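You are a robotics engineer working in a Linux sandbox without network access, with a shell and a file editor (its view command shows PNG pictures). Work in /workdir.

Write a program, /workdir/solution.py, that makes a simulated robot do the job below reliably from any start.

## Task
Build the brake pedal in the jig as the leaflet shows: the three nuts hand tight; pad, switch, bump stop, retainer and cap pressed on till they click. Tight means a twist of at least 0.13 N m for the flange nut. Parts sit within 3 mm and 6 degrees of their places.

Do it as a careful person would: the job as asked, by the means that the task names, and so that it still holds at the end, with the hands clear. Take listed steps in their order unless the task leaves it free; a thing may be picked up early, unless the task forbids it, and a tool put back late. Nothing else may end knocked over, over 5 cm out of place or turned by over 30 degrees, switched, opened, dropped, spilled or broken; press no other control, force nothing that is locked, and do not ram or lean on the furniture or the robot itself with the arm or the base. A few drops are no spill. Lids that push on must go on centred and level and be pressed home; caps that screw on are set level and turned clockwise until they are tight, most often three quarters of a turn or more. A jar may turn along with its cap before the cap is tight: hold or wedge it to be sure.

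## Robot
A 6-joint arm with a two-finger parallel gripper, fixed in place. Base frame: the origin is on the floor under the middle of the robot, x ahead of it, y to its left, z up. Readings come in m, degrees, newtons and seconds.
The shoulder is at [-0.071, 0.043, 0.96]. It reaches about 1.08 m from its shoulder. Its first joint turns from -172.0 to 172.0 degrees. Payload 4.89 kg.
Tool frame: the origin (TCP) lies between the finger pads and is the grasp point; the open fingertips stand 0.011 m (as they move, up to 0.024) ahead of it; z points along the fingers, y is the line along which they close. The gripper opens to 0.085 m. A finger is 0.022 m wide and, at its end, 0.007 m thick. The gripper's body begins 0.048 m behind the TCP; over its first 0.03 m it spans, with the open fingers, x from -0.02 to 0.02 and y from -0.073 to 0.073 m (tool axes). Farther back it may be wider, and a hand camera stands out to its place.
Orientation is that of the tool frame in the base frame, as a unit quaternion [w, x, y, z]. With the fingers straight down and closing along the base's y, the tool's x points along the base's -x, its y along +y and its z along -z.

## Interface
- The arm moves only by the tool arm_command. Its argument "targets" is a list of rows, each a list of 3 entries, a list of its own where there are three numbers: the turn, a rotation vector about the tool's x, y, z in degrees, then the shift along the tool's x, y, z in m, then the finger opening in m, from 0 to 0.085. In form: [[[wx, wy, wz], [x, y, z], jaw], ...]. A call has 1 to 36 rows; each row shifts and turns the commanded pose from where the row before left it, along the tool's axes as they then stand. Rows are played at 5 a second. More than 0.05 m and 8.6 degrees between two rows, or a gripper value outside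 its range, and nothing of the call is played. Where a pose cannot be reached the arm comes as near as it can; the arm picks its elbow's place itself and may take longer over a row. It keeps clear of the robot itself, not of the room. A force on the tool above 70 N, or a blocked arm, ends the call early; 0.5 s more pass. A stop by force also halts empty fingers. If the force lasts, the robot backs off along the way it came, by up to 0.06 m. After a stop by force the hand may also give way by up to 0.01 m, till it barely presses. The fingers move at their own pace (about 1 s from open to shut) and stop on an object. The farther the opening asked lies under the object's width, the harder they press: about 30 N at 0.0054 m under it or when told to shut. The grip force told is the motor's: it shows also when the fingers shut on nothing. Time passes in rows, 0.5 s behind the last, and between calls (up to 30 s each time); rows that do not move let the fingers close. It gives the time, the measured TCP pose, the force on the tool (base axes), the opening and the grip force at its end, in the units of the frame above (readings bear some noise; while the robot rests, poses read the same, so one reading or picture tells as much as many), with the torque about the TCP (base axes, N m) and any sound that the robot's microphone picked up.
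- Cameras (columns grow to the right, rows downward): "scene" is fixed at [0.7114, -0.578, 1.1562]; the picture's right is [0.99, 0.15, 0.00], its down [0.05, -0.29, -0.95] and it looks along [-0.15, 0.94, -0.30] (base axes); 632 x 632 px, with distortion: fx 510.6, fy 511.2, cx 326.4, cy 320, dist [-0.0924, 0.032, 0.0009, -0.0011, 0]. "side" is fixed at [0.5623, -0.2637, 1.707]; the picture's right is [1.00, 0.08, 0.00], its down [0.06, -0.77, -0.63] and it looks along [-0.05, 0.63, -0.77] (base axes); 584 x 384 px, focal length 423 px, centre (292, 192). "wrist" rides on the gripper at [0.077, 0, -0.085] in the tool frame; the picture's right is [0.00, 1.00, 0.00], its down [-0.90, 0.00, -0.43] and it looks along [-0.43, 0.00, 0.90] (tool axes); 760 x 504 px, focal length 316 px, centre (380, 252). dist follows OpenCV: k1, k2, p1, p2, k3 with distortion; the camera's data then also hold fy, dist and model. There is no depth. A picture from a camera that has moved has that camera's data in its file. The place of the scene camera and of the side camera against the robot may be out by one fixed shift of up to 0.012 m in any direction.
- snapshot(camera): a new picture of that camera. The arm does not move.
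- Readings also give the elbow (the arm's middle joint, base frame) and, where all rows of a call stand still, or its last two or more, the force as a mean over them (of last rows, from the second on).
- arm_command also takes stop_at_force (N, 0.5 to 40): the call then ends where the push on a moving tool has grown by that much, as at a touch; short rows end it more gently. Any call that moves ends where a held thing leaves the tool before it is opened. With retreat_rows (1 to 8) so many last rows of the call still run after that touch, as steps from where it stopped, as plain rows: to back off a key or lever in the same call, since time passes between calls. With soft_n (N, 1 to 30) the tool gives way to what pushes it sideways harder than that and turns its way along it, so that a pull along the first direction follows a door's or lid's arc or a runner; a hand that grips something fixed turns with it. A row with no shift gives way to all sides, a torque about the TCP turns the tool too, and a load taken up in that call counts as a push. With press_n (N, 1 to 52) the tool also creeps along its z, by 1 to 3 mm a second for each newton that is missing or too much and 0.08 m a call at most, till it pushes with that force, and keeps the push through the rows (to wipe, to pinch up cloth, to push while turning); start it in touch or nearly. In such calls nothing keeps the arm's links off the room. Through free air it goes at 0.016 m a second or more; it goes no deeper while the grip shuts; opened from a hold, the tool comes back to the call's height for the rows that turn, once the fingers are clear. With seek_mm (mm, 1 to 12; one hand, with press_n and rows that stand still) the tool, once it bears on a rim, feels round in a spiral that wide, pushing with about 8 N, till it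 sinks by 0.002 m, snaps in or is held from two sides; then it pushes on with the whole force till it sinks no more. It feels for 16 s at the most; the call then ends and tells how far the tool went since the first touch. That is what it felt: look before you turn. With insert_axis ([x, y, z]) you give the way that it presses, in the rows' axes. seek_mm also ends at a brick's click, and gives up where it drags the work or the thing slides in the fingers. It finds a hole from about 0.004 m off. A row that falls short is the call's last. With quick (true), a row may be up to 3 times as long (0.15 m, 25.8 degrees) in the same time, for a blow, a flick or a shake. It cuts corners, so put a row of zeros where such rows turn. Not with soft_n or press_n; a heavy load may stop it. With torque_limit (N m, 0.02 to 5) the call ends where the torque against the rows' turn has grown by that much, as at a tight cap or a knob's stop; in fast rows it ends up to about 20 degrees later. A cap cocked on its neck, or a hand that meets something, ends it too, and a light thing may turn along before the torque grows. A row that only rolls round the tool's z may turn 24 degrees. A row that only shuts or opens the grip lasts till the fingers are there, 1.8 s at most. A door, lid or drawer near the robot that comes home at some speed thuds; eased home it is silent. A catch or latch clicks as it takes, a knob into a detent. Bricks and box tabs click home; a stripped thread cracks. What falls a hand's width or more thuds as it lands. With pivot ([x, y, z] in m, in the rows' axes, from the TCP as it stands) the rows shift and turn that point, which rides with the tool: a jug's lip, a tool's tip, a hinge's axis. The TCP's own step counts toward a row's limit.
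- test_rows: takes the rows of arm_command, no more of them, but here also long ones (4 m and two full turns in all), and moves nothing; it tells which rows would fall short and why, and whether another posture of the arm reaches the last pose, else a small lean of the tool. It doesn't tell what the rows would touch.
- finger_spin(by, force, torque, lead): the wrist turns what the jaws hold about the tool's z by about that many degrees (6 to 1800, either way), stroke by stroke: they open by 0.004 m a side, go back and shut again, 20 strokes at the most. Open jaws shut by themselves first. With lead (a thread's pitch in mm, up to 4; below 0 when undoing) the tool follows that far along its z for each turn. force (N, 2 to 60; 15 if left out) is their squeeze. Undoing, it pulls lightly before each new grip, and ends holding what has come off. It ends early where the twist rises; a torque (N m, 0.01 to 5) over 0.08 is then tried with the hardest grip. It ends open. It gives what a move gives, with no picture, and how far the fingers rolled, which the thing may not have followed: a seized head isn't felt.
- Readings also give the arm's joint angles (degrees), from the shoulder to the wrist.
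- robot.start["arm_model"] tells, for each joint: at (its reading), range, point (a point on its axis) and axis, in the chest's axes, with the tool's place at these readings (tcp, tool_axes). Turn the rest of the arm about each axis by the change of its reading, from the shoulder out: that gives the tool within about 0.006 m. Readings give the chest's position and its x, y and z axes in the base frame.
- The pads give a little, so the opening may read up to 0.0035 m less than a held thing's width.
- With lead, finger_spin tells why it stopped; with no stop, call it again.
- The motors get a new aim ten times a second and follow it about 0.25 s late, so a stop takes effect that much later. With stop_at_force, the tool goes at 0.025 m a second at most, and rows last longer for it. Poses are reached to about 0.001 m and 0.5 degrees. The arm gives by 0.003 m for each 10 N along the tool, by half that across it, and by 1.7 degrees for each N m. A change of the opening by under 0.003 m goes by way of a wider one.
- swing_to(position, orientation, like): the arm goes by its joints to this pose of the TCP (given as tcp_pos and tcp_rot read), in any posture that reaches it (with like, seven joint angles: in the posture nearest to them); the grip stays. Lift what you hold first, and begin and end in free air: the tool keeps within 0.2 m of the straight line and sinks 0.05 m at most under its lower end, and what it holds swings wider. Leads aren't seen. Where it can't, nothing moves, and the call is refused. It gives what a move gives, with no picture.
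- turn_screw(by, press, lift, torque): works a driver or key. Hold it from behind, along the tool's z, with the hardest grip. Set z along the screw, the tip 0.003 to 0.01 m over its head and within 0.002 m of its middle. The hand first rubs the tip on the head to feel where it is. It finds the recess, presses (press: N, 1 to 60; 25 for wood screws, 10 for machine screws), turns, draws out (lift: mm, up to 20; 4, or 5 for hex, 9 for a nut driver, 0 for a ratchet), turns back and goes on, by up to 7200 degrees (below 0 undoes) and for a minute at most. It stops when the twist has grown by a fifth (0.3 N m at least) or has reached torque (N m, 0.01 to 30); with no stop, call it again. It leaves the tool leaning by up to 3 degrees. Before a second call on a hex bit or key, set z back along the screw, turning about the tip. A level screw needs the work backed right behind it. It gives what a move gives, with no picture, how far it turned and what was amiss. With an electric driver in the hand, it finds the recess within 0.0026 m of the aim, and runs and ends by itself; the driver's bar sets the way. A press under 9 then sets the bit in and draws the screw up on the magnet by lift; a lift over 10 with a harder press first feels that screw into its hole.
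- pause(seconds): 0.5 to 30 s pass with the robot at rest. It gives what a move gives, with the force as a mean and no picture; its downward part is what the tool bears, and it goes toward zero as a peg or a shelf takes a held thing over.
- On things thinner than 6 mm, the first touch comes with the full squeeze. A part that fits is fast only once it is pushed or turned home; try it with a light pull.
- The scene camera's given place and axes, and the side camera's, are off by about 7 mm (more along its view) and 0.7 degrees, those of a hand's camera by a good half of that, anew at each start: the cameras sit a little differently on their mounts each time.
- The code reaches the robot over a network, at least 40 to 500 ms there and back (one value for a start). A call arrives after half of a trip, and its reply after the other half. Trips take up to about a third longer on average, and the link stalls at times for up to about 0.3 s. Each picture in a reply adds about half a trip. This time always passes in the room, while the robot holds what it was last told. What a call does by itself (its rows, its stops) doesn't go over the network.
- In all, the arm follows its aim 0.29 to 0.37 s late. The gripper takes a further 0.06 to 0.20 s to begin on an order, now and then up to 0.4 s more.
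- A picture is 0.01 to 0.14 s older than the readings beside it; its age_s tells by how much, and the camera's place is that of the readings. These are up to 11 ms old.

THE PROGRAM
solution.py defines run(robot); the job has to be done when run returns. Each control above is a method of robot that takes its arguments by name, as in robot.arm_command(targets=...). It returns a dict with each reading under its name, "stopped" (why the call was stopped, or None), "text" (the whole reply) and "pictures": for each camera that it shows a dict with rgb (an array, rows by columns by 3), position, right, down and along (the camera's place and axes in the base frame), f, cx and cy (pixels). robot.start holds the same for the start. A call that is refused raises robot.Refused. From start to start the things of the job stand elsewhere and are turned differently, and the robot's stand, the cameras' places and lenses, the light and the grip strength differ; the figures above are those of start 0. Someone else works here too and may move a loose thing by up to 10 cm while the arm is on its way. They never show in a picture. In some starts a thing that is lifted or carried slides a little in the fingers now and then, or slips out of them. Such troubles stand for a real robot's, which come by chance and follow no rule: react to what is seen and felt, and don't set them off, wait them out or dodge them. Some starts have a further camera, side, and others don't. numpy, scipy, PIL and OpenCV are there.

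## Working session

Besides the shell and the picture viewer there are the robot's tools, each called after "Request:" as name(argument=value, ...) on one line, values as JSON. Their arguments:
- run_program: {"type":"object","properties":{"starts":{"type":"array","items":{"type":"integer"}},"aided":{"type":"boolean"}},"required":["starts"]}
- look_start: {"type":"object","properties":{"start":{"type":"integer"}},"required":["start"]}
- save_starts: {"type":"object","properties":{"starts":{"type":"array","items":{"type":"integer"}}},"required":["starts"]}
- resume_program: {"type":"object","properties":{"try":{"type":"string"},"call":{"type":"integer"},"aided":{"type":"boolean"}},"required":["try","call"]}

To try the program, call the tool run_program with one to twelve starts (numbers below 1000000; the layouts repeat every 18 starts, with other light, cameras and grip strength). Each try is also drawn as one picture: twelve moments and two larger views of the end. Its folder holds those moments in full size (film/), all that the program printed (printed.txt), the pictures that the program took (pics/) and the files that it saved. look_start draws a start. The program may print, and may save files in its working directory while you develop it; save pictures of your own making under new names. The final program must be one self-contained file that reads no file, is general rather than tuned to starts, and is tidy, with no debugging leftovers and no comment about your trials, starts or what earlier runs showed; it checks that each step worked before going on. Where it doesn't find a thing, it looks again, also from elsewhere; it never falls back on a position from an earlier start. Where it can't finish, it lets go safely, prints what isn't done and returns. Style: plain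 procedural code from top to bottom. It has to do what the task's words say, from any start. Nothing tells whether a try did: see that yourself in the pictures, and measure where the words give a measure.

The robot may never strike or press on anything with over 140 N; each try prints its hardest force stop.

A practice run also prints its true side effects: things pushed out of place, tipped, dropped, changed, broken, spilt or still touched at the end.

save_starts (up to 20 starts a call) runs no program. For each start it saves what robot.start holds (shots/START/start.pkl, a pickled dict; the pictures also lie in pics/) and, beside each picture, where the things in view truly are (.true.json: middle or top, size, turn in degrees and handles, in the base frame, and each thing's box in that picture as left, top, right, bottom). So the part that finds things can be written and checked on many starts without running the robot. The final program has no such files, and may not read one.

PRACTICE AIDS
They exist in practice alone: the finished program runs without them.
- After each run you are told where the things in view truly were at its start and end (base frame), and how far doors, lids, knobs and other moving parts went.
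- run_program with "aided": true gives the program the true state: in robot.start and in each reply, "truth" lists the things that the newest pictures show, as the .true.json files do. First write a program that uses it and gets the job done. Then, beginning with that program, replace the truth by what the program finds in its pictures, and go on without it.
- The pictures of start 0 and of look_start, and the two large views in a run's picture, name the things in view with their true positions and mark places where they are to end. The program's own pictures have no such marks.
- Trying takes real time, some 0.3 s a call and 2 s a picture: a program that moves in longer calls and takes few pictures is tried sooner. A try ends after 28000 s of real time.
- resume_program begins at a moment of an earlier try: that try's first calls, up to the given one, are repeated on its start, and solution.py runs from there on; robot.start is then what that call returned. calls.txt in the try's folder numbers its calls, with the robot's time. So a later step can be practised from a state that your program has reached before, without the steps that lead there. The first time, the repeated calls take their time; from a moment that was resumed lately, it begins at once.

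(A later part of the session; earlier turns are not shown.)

```bash
cd /workdir/dev; cat p06_parts.py p07_room.py
```

```text
# ---------------------------------------------------------------- finding the parts

def kind(solids, count, size, colour, period=0, middle=(0, 0), tips=()):
    """size: the least and greatest length of its footprint; period: the turn that repeats it (0 if it is round);
    tips: the turns about its x and y by which it can come to lie otherwise than upright."""
    points = np.vstack([apply(solid.at, solid.edges[:, :3]) for solid in solids])
    height = points[:, 2].max()
    middle = np.array([*middle, height / 2])
    rests = []
    for tip in [(0, 0), *tips]:
        lying = twist([0, 0, 0, *tip, 0]) @ pose(*-middle)
        lying = pose(z=-apply(lying, points)[:, 2].min()) @ lying
        rests += [(pose(yaw=yaw) @ lying, 180) for yaw in (0, 180)] if 0 < tilt_of(lying) < 179 else [(lying, period)]
    return SimpleNamespace(solids=solids, count=count, size=size, colour=np.array(colour, float), period=period,
                           middle=middle, points=points, height=height, rests=rests)


SIDE, OVER, FRONT, BACK = (0, 90), (0, 180), (90, 0), (-90, 0)

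# Colours are given against the bench's: the log of brightness, of red over green and of blue over green.
KINDS = {
    "housing": kind(HOUSING, 1, (130, 420), (-1.05, 0, 0.06), 360, (25, 8)),
    "cover": kind(COVER, 1, (130, 420), (-0.95, 0, 0.06), 360, (25, 20)),
    "arm": kind(ARM, 1, (70, 420), (-0.5, 0.03, -0.03), 360, (131, -18)),
    "rack": kind(RACK, 1, (40, 200), (0.15, 0, 0.02), 180),
    "rod": kind(ROD, 1, (60, 200), (-0.2, 0, 0.03), 360, (0, 45)),
    "pad": kind(PAD, 1, (50, 200), (-1.4, 0, 0), 360, tips=(FRONT, BACK, OVER)),
    "switch": kind(SWITCH, 1, (20, 100), (0, 0, 0.04), 360, tips=(SIDE, (0, -90), FRONT, (-62, 0), OVER)),
    "spring": kind(SPRING, 1, (14, 120), (-0.15, 0, 0.03), 360),
    "spacer": kind(SPACER, 2, (10, 110), (-0.45, 0.15, -0.36), tips=(SIDE,)),
    "bump stop": kind(BUMP_STOP, 1, (10, 90), (-0.8, 1.0, -0.07), tips=(SIDE, OVER)),
    "retainer": kind(RETAINER, 1, (10, 90), (-0.27, 0.17, -1.0), tips=(SIDE, OVER)),
    "sleeve": kind(SLEEVE, 1, (10, 90), (-0.8, -0.55, 0), tips=(SIDE,)),
    "cap": kind(CAP, 1, (10, 90), (-0.6, -0.78, -0.5), tips=(SIDE, OVER)),
    "lower bush": kind(LOWER_BUSH, 1, (14, 80), (0, 0, -0.05), tips=((0, 113), OVER)),
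    "upper bush": kind(UPPER_BUSH, 1, (14, 80), (0.28, 0, 0), tips=((0, 67), OVER)),
    "nut": kind(NUT, 3, (12, 80), (-0.18, 0, 0.04), 60, tips=((0, 104), OVER)),
    "washer": kind(WASHER, 2, (14, 80), (0, 0, 0.03)),
}
CELL = 2.0    # of the map of footprints


def tone(colours, bench):
    """Colours against the bench's, as in KINDS."""
    logs = np.log((colours + 4.0) / (bench + 4.0))
    return np.stack([logs.mean(-1), logs[..., 0] - logs[..., 1], logs[..., 2] - logs[..., 1]], -1)


def not_bench(view):
    """The part of a picture that does not look like bare bench."""
    tones = tone(cv2.GaussianBlur(view.rgb, (0, 0), 1).astype(np.float32), view.bench.astype(np.float32))
    busy = (view.strength > 4 * view.grain) | (tones[..., 0] < -0.6) | (np.abs(tones[..., 1:]).max(2) > 0.16)
    busy = cv2.morphologyEx(busy.astype(np.uint8), cv2.MORPH_CLOSE, np.ones((7, 7), np.uint8))
    _, labels, stats, _ = cv2.connectedComponentsWithStats(1 - busy, connectivity=4)
    return (busy | (stats[:, 4] < 1200)[labels]).astype(np.uint8)


def footprints(rig, views, known):
    """Where something stands on the bench in most of the views: a list of point sets. Known things are left out."""
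    x, y = np.meshgrid(np.arange(-500, 800, CELL), np.arange(-260, 340, CELL))
    grid = apply(rig.jig, np.dstack([x, y, np.full_like(x, 3)]))
    seen, votes = np.zeros(x.shape), np.zeros(x.shape)
    for view in views:
        pixels = project(view, grid)
        rays = grid - view.camera[:3, 3]
        shows = np.hypot(rays[..., 0], rays[..., 1]) < -1.25 * rays[..., 2]
        shows &= sample(cv2.dilate(silhouette(view, known), np.ones((7, 7), np.uint8)), pixels) == 0
        shows[shows] = in_sight(view, grid[shows])
        seen += shows
        votes += shows * sample(not_bench(view), pixels)
    busy = (seen > 1) & (votes > 0.6 * seen)
    bench = np.zeros(x.shape, np.uint8)
    for cells in blobs(cv2.erode(((seen > 1) & (votes == 0)).astype(np.uint8), np.ones((3, 3), np.uint8)), 1500):
        if np.abs(x[0, cells[:, 0]] - 115).min() < 560:
            bench[cells[:, 1], cells[:, 0]] = 1
    if bench.any():
        cv2.fillConvexPoly(bench, cv2.convexHull(cv2.findNonZero(bench)), 1)
    standing = cv2.morphologyEx(bench * busy, cv2.MORPH_OPEN, np.ones((3, 3), np.uint8))
    return [grid[cells[:, 1], cells[:, 0]] for cells in blobs(standing, 14)]


def views_of(views, points, most=4):
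    """Those views that show most of the points, and the steepest of these first."""
    def worth(view):
        ray = points.mean(0) - view.camera[:3, 3]
        return in_sight(view, points).mean() ** 3 * -ray[2] / (ray @ ray)
    worths = np.array([worth(view) for view in views])
    return [views[k] for k in np.argsort(-worths)[:most] if worths[k] > 0.15 * worths.max()]


def colour_of(views, solids, frame):
    """The tone of the picture inside a model's outline."""
    tones = [np.zeros((0, 3))]
    for view in views:
        rows, columns = np.nonzero(cv2.erode(silhouette(view, [(solids, frame)]), np.ones((2, 2), np.uint8)))
        shows = in_sight(view, ground(view, np.c_[columns, rows], frame[2, 3] + 5))
        tones.append(tone(view.rgb[rows[shows], columns[shows]], view.bench))
    tones = np.vstack(tones)
    return np.median(tones, 0) if len(tones) else np.full(3, 9.0)


def colour_match(name, colour):
    wanted = KINDS[name].colour
    off = (colour - wanted) / (np.array([0.35, 0.1, 0.1]) + 0.4 * np.abs(wanted))
    return np.exp(-0.125 * off @ off)


def likeness(views, name, frame, others):
    """How well a part at this pose explains the views, by its edges and its colour (0 to 1)."""
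    solids = KINDS[name].solids
    score, shown = agreement(views, solids, frame, others)
    share = shown / max(sum(len(seen_edges(view, solids, frame)[0]) for view in views), 1)
    return score * min(1, 1.6 * share) * colour_match(name, colour_of(views, solids, frame))


def middle_of(name, frame):
    return apply(frame, KINDS[name].middle)


def match(views, name, rest, centre, radius, others):
    """The pose near the centre at which a part of this kind, lying so, fits the views best, and how well."""
    sort, (lying, period) = KINDS[name], rest
    span = np.linalg.norm((sort.points - sort.middle)[:, :2], axis=1).max()
    turn = np.clip(250 / span, 4, 15)
    best, best_score = None, -1.0
    for view in views[:2]:
        frame = scan(view, sort.solids, pose(*centre) @ lying, radius, np.arange(0, period or 1, turn), about=sort.middle)
        if period:
            frame = scan(view, sort.solids, frame, 3 + radius / 10, np.arange(-3, 4) * turn / 4, about=sort.middle)
        frame = fit(views, sort.solids, frame, LEVEL, others, about=pose(*middle_of(name, frame)))
        score = likeness(views, name, frame, others)
        if score > best_score:
            best, best_score = frame, score
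        if not 0.2 < score < 0.55:
            break
    return best, best_score


def named(rig, name):
    return next(part for part in rig.parts if part.name == name)


def things(rig, but=None):
    """All that is known to stand on the bench or in the jig, as pairs of (solids, pose)."""
    known = [(KINDS[part.name].solids, part.frame) for part in rig.parts if part is not but and part.frame is not None]
    return [(JIG, rig.jig), (LEAFLET, rig.leaflet), *known]


def identify(rig, views, parts, upright=False):
    """Gives those of the parts a pose that the views show on the bench."""
    known = things(rig)
    offers = []
    for points in footprints(rig, views, known):
        (x, y), radius = cv2.minEnclosingCircle(points[:, :2].astype(np.float32))
        points = points[::len(points) // 60 + 1] + [0, 0, 3]
        best = views_of(views, points)
        colour = np.median(np.vstack([tone(sample(view.rgb, project(view, points)[None])[0], view.bench)
                                      for view in best]), 0)
        for name in {part.name for part in parts}:
            smallest, largest = KINDS[name].size
            if len(best) > 1 and smallest <= 2 * radius <= largest and colour_match(name, colour) > 0.5:
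                reach = {"rack": 45, "spring": radius, "arm": max(40, 160 - radius)}.get(name, max(10, 0.6 * radius))
                offers += [(*match(best, name, rest, (x, y, rig.jig[2, 3]), reach, known), name)
                           for rest in KINDS[name].rests[:1 if upright else None]]
    taken = []
    for frame, score, name in sorted(offers, key=lambda offer: (offer[2] != "rack", -offer[1])):
        waiting = [part for part in parts if part.name == name and part.frame is None]
        outline = cv2.convexHull(apply(frame, KINDS[name].points)[:, :2].astype(np.float32))
        centre = middle_of(name, frame)[:2]
        free = all(cv2.pointPolygonTest(other, centre, False) < 0 and np.hypot(*centre - at) > 12 for other, at in taken)
        if score > 0.3 and waiting and free:
            waiting[0].frame = frame
            taken.append((outline if name not in ("arm", "spring") else outline[:1], centre))


# ---------------------------------------------------------------- room for the hand

MARGINS = (0.5, 1.5, 3, 5, 8)
MAP_SIZE = 900
CLEAR_HEIGHT = 128    # above the bench: higher than the finished pedal
BACK_OF_BENCH = [box(-600, 900, 345, 700, 0, 160, spacing=200), box(-600, 900, 470, 700, 0, 900, spacing=200)]
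LEAFLET_ROOM = [box(-212, 212, y, 175, 0, min(1.74 * y + 16, 266), spacing=200) for y in range(-3, 150, 6)]


def hand_points(jaw):
    """Points all over the hand, in the tool's frame."""
    points = []
    for k, block in enumerate(hand_blocks(jaw)):
        spacing = 3 if k < 4 else 6 if k < 15 else 9
        x, y, z = (np.linspace(low, high, int((high - low) / spacing) + 2) for low, high in block.reshape(3, 2))
        grid = np.stack(np.meshgrid(x, y, z[::-1][::2 if k < 15 else 3]), -1).reshape(-1, 3)
        outside = (grid[:, 2] == z[-1]) | np.isin(grid[:, 0], x[[0, -1]]) | np.isin(grid[:, 1], y[[0, -1]])
        points.append(grid[outside] + [0, 0, 0 if k < 2 else 1])
    return np.vstack(points)


def height_map(standing, corner, floor):
    """How high the things stand, in cells of 1 mm from the corner on."""
    shapes = []
    for solids, frame in standing:
        for solid in solids:
            placed = frame @ solid.at
            points = apply(placed, solid.edges[:, :3])
            if placed[2, 2] < 0.999:
                shapes.append((points[:, 2].max(), cv2.convexHull(points[:, :2].astype(np.float32))[:, 0]))
            elif solid.profile is None:
                shapes.append((points[:, 2].max(), solid.outline @ placed[:2, :2].T + placed[:2, 3]))
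            else:
                shapes += [(placed[2, 3] + z, circle(*placed[:2, 3], radius)) for radius, z in solid.profile]
    top = np.full((MAP_SIZE, MAP_SIZE), floor, np.float32)
    for z, outline in sorted(shapes, key=lambda shape: shape[0]):
        cv2.fillPoly(top, [np.round((outline - corner) * 16).astype(np.int32)], float(z), shift=4)
    return top


def surroundings(rig, centre, part, with_part=False):
    """Height maps round the centre, one for each margin by which things other than the part are widened."""
    corner = centre[:2] - MAP_SIZE / 2
    standing = [thing for thing in things(rig, part) if thing[0] is not LEAFLET]
    top = height_map(standing + [(BACK_OF_BENCH, rig.jig), (LEAFLET_ROOM, rig.leaflet)], corner, rig.jig[2, 3])
    own = height_map([(KINDS[part.name].solids, part.frame)] if with_part else [], corner, 0)
    discs = [cv2.getStructuringElement(cv2.MORPH_ELLIPSE, (2 * int(margin) + 1,) * 2) for margin in MARGINS]
    return SimpleNamespace(corner=corner, tops=[np.maximum(cv2.dilate(top, disc), own) for disc in discs])


def clearance(room, tool, hand):
    """The widest margin with which the hand (as points) and the wrist can come straight down to this pose."""
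    joints = arm_posture(tool)[3]
    wrist = [joints + offset for offset in np.c_[np.vstack([circle(0, 0, 60, 8), [(0, 0)]]), np.full(9, -65)]]
    points = np.vstack([apply(tool, hand), *wrist])
    columns, rows = np.clip(np.round(points[:, :2] - room.corner), 0, MAP_SIZE - 1).astype(int).T
    return max([0] + [margin for margin, top in zip(MARGINS, room.tops) if (points[:, 2] > top[rows, columns]).all()])


def moving_points(rig):
    """The hand and what it carries, in the tool's frame."""
    points = hand_points(rig.width)[::5]
    return np.vstack([points, apply(rig.held, KINDS[rig.carried.name].points[::3])]) if rig.carried else points


def raised(rig, tool, points):
    """The tool pose, lifted till the points that ride with it are above all that stands on the bench."""
    return pose(z=max(0, rig.jig[2, 3] + CLEAR_HEIGHT - apply(tool, points)[:, 2].min())) @ tool


def travel(rig, goal):
    """Goes up, across and down to the goal, keeping within reach and away from the leaflet."""
    points = moving_points(rig)
    start, end = raised(rig, rig.tool, points), raised(rig, goal, points)

    def free(tool):
        x, y, z = apply(inv(rig.leaflet) @ tool, points).T
        return arm_posture(tool)[2] < 808 and not ((np.abs(x) < 230) & (z < 280) & (y > z / 1.74 - 20)).any()

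    def drawn_in(tool):
        polar = to_polar(tool)
        return from_polar([min(polar[0], 600), *polar[1:]])

    if gap(rig.tool, goal) < 6 and turn_between(rig.tool, goal) < 6:
        stops = []
    elif all(free(tool) for tool in path(start, end)):
        stops = [start, end]
    else:
        stops = [start, drawn_in(start), drawn_in(end), end]
    move(rig, *stops, goal, step=35.0 if rig.carried else 48.0)
```

```bash
cd /workdir/dev; cat p08_handle.py p09_survey.py
```

```text
# ---------------------------------------------------------------- taking hold of a part

ALL_ROUND = range(0, 180, 10)
STEEP, ANY_LEAN = (0, 10, -10), range(-48, 49, 6)
LEANS = {"housing": ANY_LEAN, "washer": [0], "nut": [0], "rod": [10]}    # for fitting a part, if not STEEP

# Ways to hold each kind, best first: x, y, height of the fingertips, width, and the lines along which they may close.
GRIPS = {
    "housing": [(25, 64.65, 30, 6.7, [90]), (*PIVOT, 62.5, 9.6, range(10, 90, 10)),
                (*LEFT_STUD, 50, 9.6, (150, 160, 170, 180)), (*RIGHT_STUD, 50, 9.6, (0, 10, 20, 30))],
    "washer": [(0, 0, -1.8, 25.8, ALL_ROUND)],
    "lower bush": [(0, 0, 6, 18, ALL_ROUND)],
    "bump stop": [(0, 0, 10, 15.9, ALL_ROUND)],
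    "switch": [(0, 0, 10, 20, [0])],
    "arm": [(111, 0.55, 4, 24, [90.5])],
    "upper bush": [(0, 0, 11, 26, ALL_ROUND)],
    "rod": [(0, 0, 1.5, 19.6, (150, 165, 180, 195)), (0, 42, 1.5, 8, [0])],
    "sleeve": [(0, 0, 2.5, 17.9, ALL_ROUND)],
    "retainer": [(0, 0, 2, 17.9, ALL_ROUND)],
    "spacer": [(0, 0, 38, 16.8, ALL_ROUND)],
    "spring": [(0, 0, 2.5, 23, [158]), (0, 0, 3.5, 23, ALL_ROUND)],
    "cover": [(24, 39.25, 7, 12, [90])],
    "nut": [(0, 0, 3, 16.7, (0, 60, 120))],
    "pad": [(0, 0.4, 22, 68, [0]), (0, 0.4, 28, 16.5, [90])],
    "cap": [(0, 0, 2, 16, ALL_ROUND)],
}


def make_grip(tool, width, cost, under=4.5, shut=0.0, rest=np.eye(4)):
    """tool: its pose in the part's frame; under: how much less than the width the opening may read;
    shut: the opening asked for; rest: how the part is turned when it is put aside."""
    return SimpleNamespace(tool=tool, width=width, cost=cost, under=under, shut=shut, rest=rest)


def hand_at(point, heading, lean, flip, along, depth, width):
    """The tool pose that leans back towards the heading and has the point between its pads, so far from their middle
    and their tips. A flip of 180 puts the camera on the low side."""
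    return (pose(*point, heading) @ twist([0, 0, 0, 0, lean, 0]) @ pose(yaw=flip) @ DOWN
            @ pose(along, 0, depth - tip_reach(width)))


def plain_grips(name, leans):
    """Grips for an upright part. A leaning hand holds it near the low corner of its pads."""
    for rank, (x, y, z, width, lines) in enumerate(GRIPS[name]):
        for line, lean, flip in product(lines, leans, (0, 180)):
            sine = np.sin(np.radians(lean))
            along = 11 * sine / (0.15 + abs(sine))
            point = (x, y, z + (11 - abs(along)) * abs(sine))
            tool = hand_at(point, line - 90, lean, flip, -along if flip else along, 0, width)
            yield make_grip(tool, width, 4 * rank + 0.3 * abs(lean))


def pinches():
    """Grips for a washer with no room under it: the fingertips are too round for its edge, but their corners hold it
    if they close gently."""
    for heading in range(0, 360, 10):
        yield make_grip(hand_at((0, 0, 2.2), heading, 40, 0, 10.4, 2, 25.8), 25.8, 0, shut=23.2)
        yield make_grip(hand_at((0, 0, 2.2), heading, 36, 180, -10.4, 2, 25.8), 25.8, 2, shut=23.2)


def righting_grips(part):
    """Grips for a part that has tipped over. The hand leans towards its top and ends leaning the other way, which
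    gives it up to a quarter turn; where there is no room for that, it only moves the part."""
    sort, tilt = KINDS[part.name], tilt_of(part.frame)
    point = apply(part.frame, [0, 0, sort.height * (0.3 if tilt > 135 else 0.7)])
    if tilt > 135:
        headings = yaw_of(part.frame) + 90 + np.arange(0, 360, 180 if sort.period == 360 else 30)
    else:
        headings = [np.degrees(np.arctan2(part.frame[1, 2], part.frame[0, 2]))]
    ways = [(54, 0, 92), (38, 180, 92)] + [(lean, flip, 0) for lean in (0, -20, 20, -40) for flip in (0, 180)]
    for heading in headings:
        across = apply(pose(yaw=heading), [0, 1, 0])
        width = np.ptp(apply(part.frame, sort.points) @ across)
        for lean, flip, turn in ways:
            rest = twist([0, 0, 0, *(-min(turn, tilt) * across)]) @ part.frame
            for along, depth in product(range(-8, 9, 2), (3.5, 6, 9)):
                tool = inv(part.frame) @ hand_at(point, heading, lean, flip, along, depth, width)
                corners = apply(rest @ tool, [(x, 0, tip_reach(width)) for x in (-11, 11)])
                fall = max(0, apply(rest, sort.points)[:, 2].min() - corners[:, 2].min())
                cost = fall - 0.2 * depth + 0.1 * abs(along) + (0 if turn else 25 + 0.1 * abs(lean))
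                yield make_grip(tool, width, cost, under=11, rest=rest)


def goals_like(name, goal):
    """All poses in which the part is as good as at the goal."""
    return [goal @ pose(yaw=yaw) for yaw in np.arange(0, 360, KINDS[name].period or 7.5)]


def within_reach(rig, tool, hanging):
    """Whether the arm gets to this pose from above, with something hanging so far below the TCP."""
    high = pose(z=max(0, rig.jig[2, 3] + CLEAR_HEIGHT + hanging - tool[2, 3])) @ tool
    return reachable(tool) and reachable(high)


def best_placing(rig, room, grip, goals, drop):
    """Of the part's goals, the one with the most room for the hand that holds it so: its worth, and that goal."""
    hand = np.vstack([hand_points(grip.width), hand_points(grip.width + 6)])
    best = (0, None)
    for goal in goals:
        tool = pose(z=drop) @ goal @ grip.tool
        if within_reach(rig, tool, grip.tool[2, 3]):
            margin = clearance(room, tool, hand)
            worth = margin and margin + 1 - abs(arm_posture(tool)[1]) / 180
            best = max(best, (worth, goal), key=lambda entry: entry[0])
    return best


def choose_grip(rig, part, grips, goal=None, drop=0):
    """The grip with the most room where the part lies, and at its goal if that is given; None if there is none.
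    Grips like those that failed on this part count for less."""
    here = surroundings(rig, part.frame[:3, 3], part, with_part=True)
    there = None if goal is None else surroundings(rig, goal[:3, 3], part)
    hands, placings = {}, {}
    best, best_worth = None, -np.inf
    for grip in grips:
        tool = part.frame @ grip.tool
        if abs(tool[2, 1]) > 0.05 or not within_reach(rig, tool, tool[2, 3] - rig.jig[2, 3]):
            continue
        cost = grip.cost + abs(arm_posture(tool)[1]) / 180
        cost += sum(max(0, 5 - turn_between(tool, failed) / 15) for failed in part.failed)
        for spare in (7,) if grip.shut else (12, 7):
            if (grip.width, spare) not in hands:
                hands[grip.width, spare] = np.vstack([hand_points(grip.width + more) for more in (3.5, spare)])
            margin = clearance(here, tool, hands[grip.width, spare])
            if margin and there:
                key = (grip.cost, *grip.tool[2].round(2), yaw_of(grip.tool) if KINDS[part.name].period == 360 else 0)
                if key not in placings:
                    placings[key] = best_placing(rig, there, grip, goals_like(part.name, goal), drop)[0]
                margin = min(margin, 2 * placings[key])
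            worth = min(margin, 5) + 0.1 * margin + 0.3 * spare - cost
            if margin and worth > best_worth:
                best, best_worth = SimpleNamespace(**vars(grip), opening=grip.width + spare, margin=margin), worth
    return best


def lower_to(rig, tool, force=6.0, pace=3.0):
    """Moves slowly to the pose, stopping at a touch; gives how far above it the tool ended."""
    count = int(np.linalg.norm(tool[:3, 3] - rig.tool[:3, 3]) / pace) + 1
    change = untwist(inv(rig.tool) @ tool)
    rig.stopped = play(rig, [rig.tool @ twist(change * (k + 1) / count) for k in range(count)], stop_at_force=force)
    return rig.tool[2, 3] - tool[2, 3]


def check_part(rig, part, views):
    """Refines the part's pose from new views; False if it is no longer there."""
    sort, others = KINDS[part.name], things(rig, part)
    may_turn = sort.period or part.name != "washer" and 1 < tilt_of(part.frame) < 179
    frame = scan(views[0], sort.solids, part.frame, 8, (-4, -2, 0, 2, 4) if may_turn else (0,), others, sort.middle)
    frame = fit(views, sort.solids, frame, (*LEVEL[:5], 10 if may_turn else 0), others,
                about=pose(*middle_of(part.name, frame)))
    if likeness(views, part.name, frame, others) < 0.3:
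        return False
    part.frame = frame
    return True


def grasp(rig, part, grip):
    """Takes the part with this grip after a last look at it; False if it has moved or was missed."""
    tool = part.frame @ grip.tool
    lowest = apply(tool, hand_points(grip.opening))[:, 2].min()
    rise = max(apply(part.frame, KINDS[part.name].points)[:, 2].max() + 18 - lowest, 32)
    rig.jaw = min(grip.opening, OPEN)
    travel(rig, pose(z=rise) @ tool)
    settle(rig, pose(z=rise) @ tool, 1.0)
    if not check_part(rig, part, [look(rig)]) or gap(part.frame @ grip.tool, tool) > max(3, grip.margin):
        return False
    tool = part.frame @ grip.tool
    if grip.shut:
        settle(rig, pose(z=8) @ tool, 0.4)
        reached = lower_to(rig, pose(z=-2.5) @ tool, 2.0, 1.0) < 3.5
    else:
        settle(rig, pose(z=rise) @ tool, 1.0)
        reached = lower_to(rig, tool) < 2.5
        if reached:
            settle(rig, tool, 0.8)
    if reached:
        set_jaw(rig, grip.shut)
    if not (reached and -grip.under < rig.width - grip.width < 2 and rig.reply["grip_force"] > 1.5):
        say('not held', reached, rig.width, rig.reply["grip_force"])
        set_jaw(rig, grip.opening)
        move(rig, pose(z=rise) @ rig.tool)
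        return False
    off = untwist(inv(rig.tool) @ tool)
    rig.carried, rig.held, rig.grip = part, twist(off * [1, 0, 1, 0, 1, 0]) @ inv(grip.tool), grip
    part.frame = None
    return True


def let_go(rig):
    rig.carried = None
    set_jaw(rig, rig.grip.width + 6)


def lift(rig):
    """Goes straight up, gently at first, till the hand and its load are above everything."""
    top = raised(rig, rig.tool, moving_points(rig))
    move(rig, pose(z=min(20, top[2, 3] - rig.tool[2, 3])) @ rig.tool, step=10)
    move(rig, top, step=30)


def bench_places(rig, room):
    """Poses for the carried part on the bench, those with the most room round it and well within reach first."""
    sort = KINDS[rig.carried.name]
    lying = pose(*-middle_of(rig.carried.name, rig.grip.rest)) @ rig.grip.rest
    outline = apply(lying, sort.points)
    lowest = min(outline[:, 2].min(), apply(lying @ inv(rig.held), hand_points(rig.width))[:, 2].min())
    free = cv2.distanceTransform((room.tops[0] < rig.jig[2, 3] + 1).astype(np.uint8), cv2.DIST_L2, 5)
    offers = []
    for x, y, yaw in product(range(-260, 500, 20), range(-170, 200, 20), range(0, 360, 30)):
        middle = rig.jig @ pose(x, y, -lowest, yaw)
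        columns, rows = np.clip(apply(middle, outline[::7])[:, :2] - room.corner, 0, MAP_SIZE - 1).astype(int).T
        space, radius = free[rows, columns].min(), gap(middle, pose(*SHOULDER))
        if space > 5 and 400 < radius < 780:
            offers.append((min(space, 60) - 0.05 * max(0, radius - 600) - 0.01 * gap(middle, rig.tool), middle @ lying))
    return [place for _, place in sorted(offers, key=lambda offer: -offer[0])]


def bar_places(rig):
    """Free poses for a washer on the bars of the rack, with the fingers on either side of the bar."""
    rack, turn = named(rig, "rack").frame, yaw_of(inv(rig.held))
    places = [rack @ pose(x, y, BAR_TOP, yaw - turn) for y in (0, 8, -8) for x in BARS for yaw in (90, 270, 60, 240)]
    return [place for place in places if all(gap(place, other) > 30 for solids, other in things(rig) if solids is WASHER)]


def put_aside(rig):
    """Puts the carried part down by feel where it can be taken afresh."""
    part = rig.carried
    room, hand = surroundings(rig, apply(rig.jig, [115, 0, 0]), part), hand_points(rig.grip.width + 8)
    for place in (bar_places(rig) if part.name == "washer" else []) + bench_places(rig, room):
        tool = place @ inv(rig.held)
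        if within_reach(rig, tool, tool[2, 3] - rig.jig[2, 3]) and clearance(room, pose(z=1.5) @ tool, hand) >= 3:
            break
    else:
        raise Trouble(f"there is no room to put the {part.name} down")
    say('aside', rel(rig, place))
    travel(rig, pose(z=25) @ tool)
    settle(rig, pose(z=25) @ tool, 1.0)
    lower_to(rig, pose(z=5) @ tool)
    if not rig.stopped:
        lower_to(rig, pose(z=0 if rig.grip.shut else -6) @ tool, 3.0, 1.0)
    let_go(rig)
    part.seen = middle_of(part.name, place)
    part.frame = place if np.array_equal(rig.grip.rest, np.eye(4)) else None
    lift(rig)


# ---------------------------------------------------------------- the survey

def feel_bench(rig):
    """The bench's height, from a touch of the shut fingers on the jig's plate."""
    rig.jaw = 0.0
    plate = rig.jig @ pose(205, 15, 12 + tip_reach(0), 90) @ DOWN
    move(rig, pose(z=110) @ plate, pose(z=8) @ plate)
    lower_to(rig, pose(z=-6) @ plate, 4.0)
    height = rig.tool[2, 3] - tip_reach(0) - 12
    touched = rig.stopped
    rig.jaw = OPEN
    move(rig, pose(z=110) @ plate)
    if not touched:
        raise Trouble("the jig's plate was not felt")
    return height


def find_leaflet(rig, views):
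    """The pose of the leaflet that stands behind the jig."""
    frame = scan(views[0], LEAFLET, rig.jig @ pose(115, 230, 0), 160, range(-16, 17, 2))
    frame = scan(views[0], LEAFLET, frame, 20, (-1, 0, 1))
    return fit(views, LEAFLET, frame, LEVEL, blurs=(4, 2.5, 1.5))


def survey(rig):
    """Views of the whole bench, each place from at least two sides. Every other survey is made from other stations."""
    if rig.surveys % 2:
        stations = [(x, 30, 0) for x in (-300, -110, 80, 270, 460, 640)]
        stations += [(x, y, 90) for y, xs in ((170, (600, 330, 0, -290)), (-80, (-290, 0, 300, 570))) for x in xs]
    else:
        stations = [(x, y, 90) for y, xs in ((140, (-200, 150, 500)), (-110, (500, 150, -200))) for x in xs]
        stations += [(x, 30, 180) for x in (-280, -50, 180, 410, 620)]
    rig.surveys += 1
    rig.jaw = OPEN
    views = []
    for x, y, yaw in stations:
        travel(rig, looking_at(apply(rig.jig, [x, y, 0]), yaw_of(rig.jig) + yaw, 335))
        views.append(look(rig))
    return views


def close_views(rig, point, distance, yaws, slant=0):
    """Views of a point with the hand turned to each yaw and leaned towards the camera's side by the slant, or as
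    nearly so as room and reach allow."""
    room, hand = surroundings(rig, point, None), hand_points(OPEN)
    rig.jaw = OPEN
    views = []
    for yaw in yaws:
        tools = (looking_at(point, yaw + turn, distance + more, apply(pose(yaw=yaw + turn), [0, -slant, 0])[:2])
                 for more in range(0, 250, 30) for turn in (0, 15, -15, 30, -30))
        tool = next((tool for tool in tools if within_reach(rig, tool, 25) and clearance(room, pose(z=-10) @ tool, hand) > 5),
                    None)
        if tool is not None:
            travel(rig, tool)
            views.append(look(rig))
    return views or [look(rig)]


def views_round(rig, point, distance, slant=0):
    return close_views(rig, point, distance, np.degrees(to_polar(pose(*point) @ DOWN)[1]) + np.array([-100, 0, 100]), slant)


def lost(rig):
    return [part for part in rig.parts if part.frame is None]


def find_washers(rig):
    """Finds washers in the rack: on a bar, leaning against one or lying between them."""
    rack = named(rig, "rack")
    if rack.frame is None:
        return
    views = close_views(rig, rack.frame[:3, 3], 200, yaw_of(rig.jig) + np.array([180, 90, 0]))
    if not check_part(rig, rack, views):
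        rack.seen, rack.frame = rack.frame[:3, 3], None
        return
    starts = [(pose(x, 0, BAR_TOP), 5) for x in BARS] + [(pose(z=RACK_FLOOR), 13)]
    for tilt in np.r_[-35:-22:3, 23:36:3]:
        sine, cosine = np.sin(np.radians(tilt)), np.cos(np.radians(tilt))
        out = np.sign(tilt) * (4 + ((BAR_TOP - RACK_FLOOR) / abs(sine) - 12.9) * cosine)
        starts += [(twist([x + out, 0, RACK_FLOOR + 12.9 * abs(sine), 0, tilt, 0]), 1.5) for x in BARS]
    others, offers = things(rig), []
    for start, play_room in starts:
        for y in (-12, 0, 12):
            frame = scan(views[0], WASHER, rack.frame @ pose(y=y) @ start, max(8, play_room))
            frame = fit(views, WASHER, frame, LEVEL[:5] + (0,), others)
            if abs((inv(rack.frame) @ frame)[0, 3] - start[0, 3]) < play_room:
                offers.append((agreement(views, WASHER, frame, others)[0], frame))
    for score, frame in sorted(offers, key=lambda offer: -offer[0]):
        waiting = [part for part in lost(rig) if part.name == "washer"]
        if score > 0.4 and waiting and all(gap(frame, other) > 18 for solids, other in things(rig) if solids is WASHER):
            say('washer', untwist(inv(rack.frame) @ frame), score)
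            waiting[0].frame = frame


def examine(rig, part):
    """Looks closely at a part that may have tipped over, to tell how it lies."""
    centre = middle_of(part.name, part.frame)
    views, others = views_round(rig, centre, 160, 15), things(rig, part)
    offers = [match(views, part.name, rest, (*centre[:2], rig.jig[2, 3]), 10, others) for rest in KINDS[part.name].rests]
    say('examined', part.name, [(round(tilt_of(f)), round(s, 2)) for f, s in offers])
    frame, score = max(offers, key=lambda offer: offer[1])
    part.frame = frame if score > 0.3 else None


def look_again(rig, part):
    """Looks for a part that is not where it was: round its last place first, then all over the bench."""
    for search in range(3):
        if part.name == "washer":
            find_washers(rig)
        missing = lost(rig)
        if part.frame is None and (search or part.seen is not None):
            views = survey(rig) if search else views_round(rig, np.r_[part.seen[:2], rig.jig[2, 3]], 260)
            identify(rig, views, missing)
        for found in missing:
            if found.frame is not None and len(KINDS[found.name].rests) > 1:
                examine(rig, found)
        if part.frame is not None:
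            return


def prepare(rig):
    """Finds the jig, the leaflet and the parts."""
    rig.jig, overview = find_jig(rig)
    views = calibrate(rig)
    rig.leaflet = find_leaflet(rig, [overview])
    views += survey(rig)
    rig.leaflet = fit(views, LEAFLET, rig.leaflet, LEVEL, blurs=(4, 2.5, 1.5))
    rig.parts = [SimpleNamespace(name=name, frame=None, seen=None, fitted=False, failed=[])
                 for name in KINDS for _ in range(KINDS[name].count)]
    identify(rig, views, [part for part in rig.parts if part.name != "washer"], upright=True)
    find_washers(rig)
```

```bash
cd /workdir/dev; cat p10_insert.py p11_build.py t_dev.py t_c.py
```

```text
# ---------------------------------------------------------------- putting a part in its place

def step(name, base, place, gates, finish="rest", drop=0):
    """place: in the base part's frame; gates: the heights above it at which the part must find its way onto
    something; drop: how high it is let go, where the hand cannot follow it."""
    return SimpleNamespace(name=name, base=base, place=pose(*place), gates=gates, finish=finish, drop=drop)


STEPS = [
    step("housing", "jig", (0, 0, RAIL_TOP), (11,)),
    step("washer", "housing", (*PIVOT, 6), (85, 55.5), drop=20),
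    step("lower bush", "housing", (*PIVOT, 8), (83, 53.5), drop=8),
    step("bump stop", "housing", (*PEG, 6), (15,), "click"),
    step("switch", "housing", (*BLADE, 6), (14,), "click"),
    step("arm", "housing", (*PIVOT, 12), (79, 21, 11)),
    step("upper bush", "housing", (*PIVOT, 26), (65, 35.5), drop=2),
    step("rod", "arm", (*ARM_PIN, 17), (31, 20)),
    step("sleeve", "housing", (*PIVOT, 42), (49, 19.5)),
    step("retainer", "arm", (*ARM_PIN, 27), (10,), "click"),
    step("spacer", "housing", (*LEFT_STUD, 6), (76,)),
    step("spacer", "housing", (*RIGHT_STUD, 6), (76,)),
    step("spring", "housing", (*PIVOT, 42, 1.0), (49, 15)),
    step("washer", "housing", (*PIVOT, 57), (34, 4.5), drop=2),
    step("cover", "housing", (*PIVOT, 61), (30, 21)),
    step("nut", "housing", (*LEFT_STUD, 67), (15,), "screw"),
    step("nut", "housing", (*RIGHT_STUD, 67), (15,), "screw"),
    step("nut", "housing", (*PIVOT, 67), (24,), "screw"),
    step("pad", "arm", (246.7, -44, 0), (46,), "click"),
    step("cap", "housing", (*PIVOT, 82), (9,), "click"),
]


def place_of(rig, job):
    return (rig.jig if job.base == "jig" else named(rig, job.base).frame) @ job.place


def assembly(rig):
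    """The jig with all that is fitted in it, as one model in the base frame."""
    members = [(KINDS[part.name].solids, part.frame) for part in rig.parts if part.fitted]
    return [SimpleNamespace(**{**vars(solid), "at": frame @ solid.at, "centre": apply(frame, solid.centre)})
            for solids, frame in [(JIG, rig.jig), *members] for solid in solids]


def pose_in_hand(rig, view, others):
    """Where a view shows the carried part, which may have slid or turned in the fingers, and how clearly."""
    solids, expected = KINDS[rig.carried.name].solids, view.tool @ rig.held
    pads = view.tool @ pose(z=tip_reach(rig.grip.width) - 6)

    def trial(start, handicap):
        frame = fit([view], solids, start, (1, 0.3, 1.0 if handicap else 0.6, 1, 2, 2), others, pads)
        return frame, agreement([view], solids, frame, others)[0] - handicap

    offers = [trial(expected, 0)] + [trial(pose(z=-slide) @ expected, 0.05) for slide in (2.5, 5, 7.5, 10, 13, 16)]
    frame, score = max(offers, key=lambda offer: offer[1])
    if KINDS[rig.carried.name].period == 360 and score < 0.6:
        turns = [(0, 0, 3), (0, 0, -3), (0, 3, 0), (0, -3, 0), (0, 7, 0), (0, -7, 0)]
        offers += [trial(pads @ twist([0, 0, 0, *turn]) @ inv(pads) @ frame, 0.05) for turn in turns]
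    return max(offers, key=lambda offer: offer[1])


def sight(rig, job, goal):
    """Looks at the carried part over its goal: corrects how it is held and gives the goal as it is seen.
    Gives None if the part sits too badly in the fingers for this step."""
    view, solids, built = look(rig), KINDS[rig.carried.name].solids, [(assembly(rig), np.eye(4))]
    frame, score = pose_in_hand(rig, view, built)
    slid = apply(inv(view.tool), frame[:3, 3])[2] - inv(rig.grip.tool)[2, 3]
    say('  held moved', untwist(inv(view.tool) @ frame @ inv(rig.held)), (score, slid))
    if score < 0.3:
        return None
    rig.held = inv(view.tool) @ frame
    if slid > 3 and job.finish != "rest":
        return None
    shift = fit([view], *built[0], (1, 1, 0.1, 0.02, 0.02, 0.2), [(solids, frame)], pose(*goal[:3, 3]))
    if job.base == "arm":
        arm = named(rig, "arm")
        others = [(thing, shift @ at) for thing, at in things(rig, arm)] + [(solids, frame)]
        seen = fit([view], ARM, shift @ arm.frame, (0.3, 0.3, 0.05, 0.02, 0.02, 1.5), others)
        say('  arm moved', untwist(inv(shift @ arm.frame) @ seen), agreement([view], ARM, seen, others))
        shift, arm.frame = seen @ inv(arm.frame), inv(shift) @ seen
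    say('  goal moved', untwist(pose(*-goal[:3, 3]) @ shift @ pose(*goal[:3, 3])))
    return shift @ goal


def hold_over(rig, goal, height, within=0.4):
    settle(rig, pose(z=height) @ goal @ inv(rig.held), within, rig.held[:3, 3])


def offset_from(rig, goal):
    """How the carried part stands against the goal: its shift and its turn about the upright."""
    frame = rig.tool @ rig.held
    return np.r_[frame[:3, 3] - goal[:3, 3], wrap(yaw_of(frame) - yaw_of(goal))]


def bring_over(rig, job):
    """Carries the part to just above its place; gives the pose in which it is to end, or None if it cannot go on."""
    goal = place_of(rig, job)
    room = surroundings(rig, goal[:3, 3], rig.carried)
    held = SimpleNamespace(tool=inv(rig.held), width=rig.grip.width)
    worth, goal = best_placing(rig, room, held, goals_like(job.name, goal), job.drop)
    if goal is None:
        return None
    say('placing', worth, rel(rig, goal))
    tool = pose(z=job.gates[0] + 8) @ goal @ inv(rig.held)
    travel(rig, pose(z=14) @ tool)
    lower_to(rig, tool, 5.0, 4.0)
    if rig.stopped:
        move(rig, pose(z=6) @ rig.tool)
    return sight(rig, job, goal)


def next_aim(goal, misses, lever):
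    """The pose near the goal at which the opening most likely lies, after these misses."""
    x, y, yaw = np.mgrid[-3:3.1:0.2, -3:3.1:0.2, -1.5:1.6:0.25]
    chance = np.exp(-0.5 * ((x ** 2 + y ** 2) / 0.8 ** 2 + (yaw / 0.5) ** 2))
    for miss in misses:
        apart = (x - miss[0]) ** 2 + (y - miss[1]) ** 2 + (lever * np.radians(yaw - miss[3])) ** 2
        chance *= 1 - 0.8 * np.exp(-0.5 * apart / 0.55 ** 2)
    best = np.unravel_index(chance.argmax(), chance.shape)
    return pose(x[best], y[best]) @ goal @ pose(yaw=yaw[best])


def sink(rig, aim, height, pace, force=5.0):
    """Lowers the carried part, giving way to what pushes it sideways, till it is at this height or bears."""
    for _ in range(4):
        lower_to(rig, pose(z=height) @ aim @ inv(rig.held), force, pace)
        pushed = np.hypot(*rig.force[:2]) > 3
        if pushed:
            move(rig, pose(*0.13 * rig.force[:2]) @ rig.tool)
            aim = pose(*offset_from(rig, aim)[:2]) @ aim
        if not (rig.stopped and pushed):
            break
    return aim


def press(rig, force, rows=3, **options):
    """Pushes straight down with this force."""
    play(rig, [rig.tool] * rows, press_n=force, insert_axis=(-rig.tool[2, :3]).tolist(), **options)


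def pass_gate(rig, job, goal, gate):
    """Works the part past a height at which it may meet a rim; gives the aim with which it passed, or None."""
    aim, misses = goal, []
    if offset_from(rig, goal)[2] < gate - 3.5:
        return aim
    if offset_from(rig, goal)[2] > gate + 8:
        aim = sink(rig, aim, gate + 3, 2.5)
    height = min(gate + 2.5, offset_from(rig, goal)[2]) if not rig.stopped else offset_from(rig, goal)[2] + 1.5
    for attempt in range(9):
        hold_over(rig, aim, height)
        aim = sink(rig, aim, max(gate - 4.5, job.drop), 1.0)
        offset = offset_from(rig, goal)
        say('  gate', gate, offset, bool(rig.stopped))
        if not rig.stopped or offset[2] < gate - 3.5:
            return aim
        if attempt % 3 == 1:
            press(rig, 6, seek_mm=2.5)
            say('  seek', offset_from(rig, goal))
            if offset_from(rig, goal)[2] < min(gate - 3.5, offset[2] - 2.5):
                return pose(*offset_from(rig, aim)[:2]) @ aim
        misses.append(offset)
        aim, height = next_aim(goal, misses, 60 if job.name in ("housing", "cover", "pad") else 0), offset[2] + 1.8
    return None


def feed(rig, job, goal):
    """Lowers the carried part through its gates onto its seat."""
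    rig.stopped = None
    for gate in job.gates:
        goal = pass_gate(rig, job, goal, gate)
        if goal is None:
            return False
    if job.finish != "screw" and offset_from(rig, goal)[2] > job.drop + 7:
        goal = sink(rig, goal, job.drop or 4, 2.5)
    if job.drop:
        return True
    sink(rig, goal, -4, 1.0)
    if job.finish == "rest" and offset_from(rig, goal)[2] > 1.5:
        press(rig, 8, 5)
    say('  fed', offset_from(rig, goal), rig.force)
    return job.finish != "rest" or offset_from(rig, goal)[2] < 2.5


# ---------------------------------------------------------------- the steps

def face_pad(rig, pad):
    """Tells the pad's back from its front by the bench that shows between its lips; False if the pad is gone."""
    views = close_views(rig, pad.frame[:3, 3], 190, yaw_of(pad.frame) + np.array([90, 270]), 22)
    if not check_part(rig, pad, views):
        return False

    def brightness(frame):
        floor = apply(frame, [(x, y, 0) for x in range(-16, 17, 4) for y in (2, 3.5, 5)])
        view = max(views, key=lambda view: apply(inv(frame), view.camera[:3, 3])[1])
        return np.median(sample(view.image, project(view, floor)[None]))

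    flipped = pad.frame @ pose(0, 0.8, 0, 180)
    say('pad', brightness(pad.frame), brightness(flipped))
    pad.frame = max(pad.frame, flipped, key=brightness)
    return True


def next_part(rig, job):
    """The loose part for this step that lies nearest to its place, after a search if one has gone missing."""
    parts = [part for part in rig.parts if part.name == job.name and not part.fitted]
    missing = [part for part in parts if part.frame is None]
    if missing:
        look_again(rig, missing[0])
    known = [part for part in parts if part.frame is not None]
    if not known:
        raise Trouble(f"the {job.name} was not found")
    return min(known, key=lambda part: gap(part.frame, place_of(rig, job)))


def plan_grip(rig, job, part):
    """A grip for the part, and whether it suits the part's place. If not, it serves to put the part aside."""
    upright = tilt_of(part.frame) < 15
    if upright:
        grip = choose_grip(rig, part, plain_grips(part.name, LEANS.get(part.name, STEEP)), place_of(rig, job), job.drop)
        if grip:
            return grip, True
    grips = pinches() if part.name == "washer" else plain_grips(part.name, ANY_LEAN) if upright else righting_grips(part)
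    return choose_grip(rig, part, grips), False


def fetch(rig, job):
    """Picks up a part in a grip that suits its place. One that lies awkwardly is first put where it lies better."""
    for _ in range(10):
        part = next_part(rig, job)
        part.seen = middle_of(part.name, part.frame)
        say('part at', rel(rig, part.frame), tilt_of(part.frame))
        if part.name == "pad" and tilt_of(part.frame) < 15 and not face_pad(rig, part):
            part.frame = None
            continue
        grip, suits = plan_grip(rig, job, part)
        if grip is None:
            say('NO GRIP')
            part.frame = None
            continue
        say('grip', suits, {a: b for a, b in vars(grip).items() if a not in ('tool', 'rest')}, yaw_of(grip.tool), tilt_of(part.frame @ grip.tool @ DOWN))
        if not grasp(rig, part, grip):
            say('MISSED')
            part.failed.append(part.frame @ grip.tool)
            part.frame = None
            continue
        say('held', rig.width, rig.reply['grip_force'])
        lift(rig)
        if suits:
            return part
        put_aside(rig)
    raise Trouble(f"the {job.name} could not be picked up")


def insert(rig, job):
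    """Brings the carried part into its place and gives its pose there; None if it had to be put aside."""
    for _ in range(3):
        goal = bring_over(rig, job)
        if goal is not None and feed(rig, job, goal):
            return goal
        say('FEED FAILED')
        lift(rig)
        if goal is None:
            break
    part = rig.carried
    put_aside(rig)
    part.frame = None
    return None


def clicked(rig):
    return [sound for sound in rig.heard if sound in ("snap", "pop")][-1:] == ["snap"]


def press_on_top(rig, part, goal):
    """Presses on the top of a part with the shut fingers till it clicks."""
    top = goal @ pose(0, 0, KINDS[part.name].height + tip_reach(0))
    room, hand = surroundings(rig, top[:3, 3], part), hand_points(0)
    tools = [top @ pose(yaw=yaw) @ DOWN for yaw in range(0, 360, 15)]
    tool = max(tools, key=lambda tool: reachable(tool) * (2 + clearance(room, tool, hand) - abs(arm_posture(tool)[1]) / 180))
    rig.jaw = 0.0
    travel(rig, pose(z=22) @ tool)
    settle(rig, pose(z=22) @ tool, 1.0)
    lower_to(rig, pose(z=-4) @ tool, 5.0, 1.5)
    for force in (20, 35, 50):
        if rig.stopped and not clicked(rig):
            press(rig, force, 6)
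    say('top press', rig.tool[2, 3] - tool[2, 3], rig.heard)
    lift(rig)


def click_home(rig, part, goal):
    """Presses the carried part on, in the grip and if need be from above; tells whether it clicked."""
    for force in (12, 17, 22):
        if not clicked(rig):
            press(rig, force, 5)
            say('pressed', force, offset_from(rig, goal), rig.heard)
    let_go(rig)
    lift(rig)
    if not clicked(rig):
        press_on_top(rig, part, goal)
    return clicked(rig)


def tighten(rig, goal):
    """Spins the nut down its thread; tells whether it came tight on its seat."""
    rig.carried = None
    for _ in range(9):
        stopped = take_reading(rig, rig.robot.finger_spin(by=1800, lead=1.5, torque=0.25))["stopped"]
        say('spun', offset_from(rig, goal), stopped)
        if stopped:
            break
    tight = "torque" in str(stopped) and offset_from(rig, goal)[2] < 5.5
    rig.jaw = rig.width
    lift(rig)
    return tight


def in_place(rig, part, goal):
    """Whether the part shows at its goal: from where the hand is, or else from round about."""
    solids, others = KINDS[part.name].solids, things(rig, part)

    def shows(views):
        seen = fit(views, solids, goal, (1, 1, 1, 1, 1, 2), others)
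        say('IN PLACE', part.name, untwist(inv(goal) @ seen), agreement(views, solids, seen, others))
        return np.linalg.norm(seen[:3, 3] - goal[:3, 3]) < 3 and agreement(views, solids, seen, others)[0] > 0.3

    return shows([look(rig)]) or shows(views_round(rig, middle_of(part.name, goal), 190))


def do_step(rig, job):
    """Does one step of the leaflet, beginning anew if the part slips away or does not end in its place."""
    for _ in range(5):
        try:
            part = fetch(rig, job)
            rig.heard = []
            goal = insert(rig, job)
            if goal is None:
                continue
            if job.finish == "click":
                fast = click_home(rig, part, goal)
            elif job.finish == "screw":
                fast = tighten(rig, goal)
            else:
                fast = True
                let_go(rig)
                lift(rig)
        except Slipped:
            say('SLIPPED', rel(rig, rig.tool))
            rig.carried.seen = (rig.tool @ rig.held)[:3, 3]
            let_go(rig)
            lift(rig)
            checkpoint(rig, f'slip{NCALL[0]}')
            continue
        part.frame = place_of(rig, job) if job.base == "arm" else goal
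        if in_place(rig, part, goal):
            if not fast:
                raise Trouble(f"the {job.name} is in its place but not fast")
            part.fitted = True
            return
        part.frame = None
    raise Trouble(f"the {job.name} could not be fitted")


def withdraw(rig):
    """Puts down what the hand still holds and takes the hand well clear of the work."""
    lift(rig)
    if rig.carried:
        put_aside(rig)
    polar = to_polar(rig.tool)
    move(rig, pose(z=40) @ rig.tool, from_polar([480, polar[1], 1120, 0, 0, polar[5]]))
import pickle,time,os,base64,traceback,zlib
np.set_printoptions(suppress=True,linewidth=200,precision=2)
LOGF=open('log.txt','w');NCALL=[0];NV=[0];T0=time.time()
def say(*a):
    LOGF.write(f'[{NCALL[0]} {time.time()-T0:.0f}s] '+' '.join(str(np.round(x,2)) if isinstance(x,(float,np.ndarray,np.floating)) else str(x) for x in a)+'\n');LOGF.flush()
class Spy:
    def __init__(s,robot): s._r=robot;s.start=robot.start;s.Refused=robot.Refused
    def __getattr__(s,n):
        f=getattr(s._r,n)
        def g(**k):
            r=f(**k);NCALL[0]+=1
            if n!='snapshot':
                extra={a:b for a,b in r.items() if a not in ('stopped','text','clock','tcp_pos','tcp_rot','wrist_force','ft_torque','grip_width','grip_force','joint angles','elbow','chest position','chest axes','pictures','truth','joints allow a turn about the tool\'s z of')}
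                opts={a:b for a,b in k.items() if a!='targets'}
                if r.get('stopped') or extra or opts or VERBOSE: say('  >',n,len(k.get('targets',[])),opts,'p',np.array(r['tcp_pos'])*1000,'F',r['wrist_force'],'T',r['ft_torque'],'w',r['grip_width']*1000,'g',r['grip_force'],(r['stopped'] or '')[:90],{a:b for a,b in extra.items() if not a.startswith('stopped')} or '')
            return r
        return g
VERBOSE=False
def state(rig): return {k:v for k,v in vars(rig).items() if k not in ('robot','reply')}
_look=look
def look(rig):
    v=_look(rig);NV[0]+=1
    ok,png=cv2.imencode('.png',v.rgb)
    pickle.dump((png,v.tool,v.jaw,v.f,v.centre,state(rig)),open(f'v{NV[0]:03d}.pkl','wb'));v.n=NV[0];say('  view',NV[0])
    return v
def checkpoint(rig,name):
    pickle.dump((state(rig),NCALL[0],NV[0]),open(f'cp_{name}.pkl','wb'));say('CHECKPOINT',name,'call',NCALL[0],'clock',rig.reply['clock'])
def dev_rig(robot):
    robot=Spy(robot)
    if 'RESUME' in globals():
        st,NCALL[0],NV[0]=pickle.loads(zlib.decompress(base64.b64decode(RESUME)))
        rig=SimpleNamespace(robot=robot,**st);rig.reply={'clock':0};rig.heard=[]
        rig.__dict__.setdefault('surveys',1)
        for p in rig.parts: p.__dict__.setdefault('failed',[]);p.__dict__.setdefault('seen',None)
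        if 'tcp_pos' in robot.start: take_reading(rig,robot.start)
        return rig,True
    return make_rig(robot),False
def rel(rig,frame): return untwist(inv(rig.jig@pose(z=RAIL_TOP))@frame)
def run(robot):
    global VERBOSE
    rig,resumed=dev_rig(robot)
    try:
        if not resumed:
            prepare(rig)
            say('missing',[p.name for p in rig.parts if p.frame is None])
            checkpoint(rig,'prepared')
        VERBOSE=True
        for k in range(sum(p.fitted for p in rig.parts),LAST):
            say('=== STEP',k,STEPS[k].name)
            do_step(rig,STEPS[k]);checkpoint(rig,f'done{k}')
        withdraw(rig)
        print('ALL DONE')
    except Exception as e:
        say(traceback.format_exc());print('FAILED',sum(p.fitted for p in rig.parts),repr(e)[:150]);look(rig)
LAST=20
```

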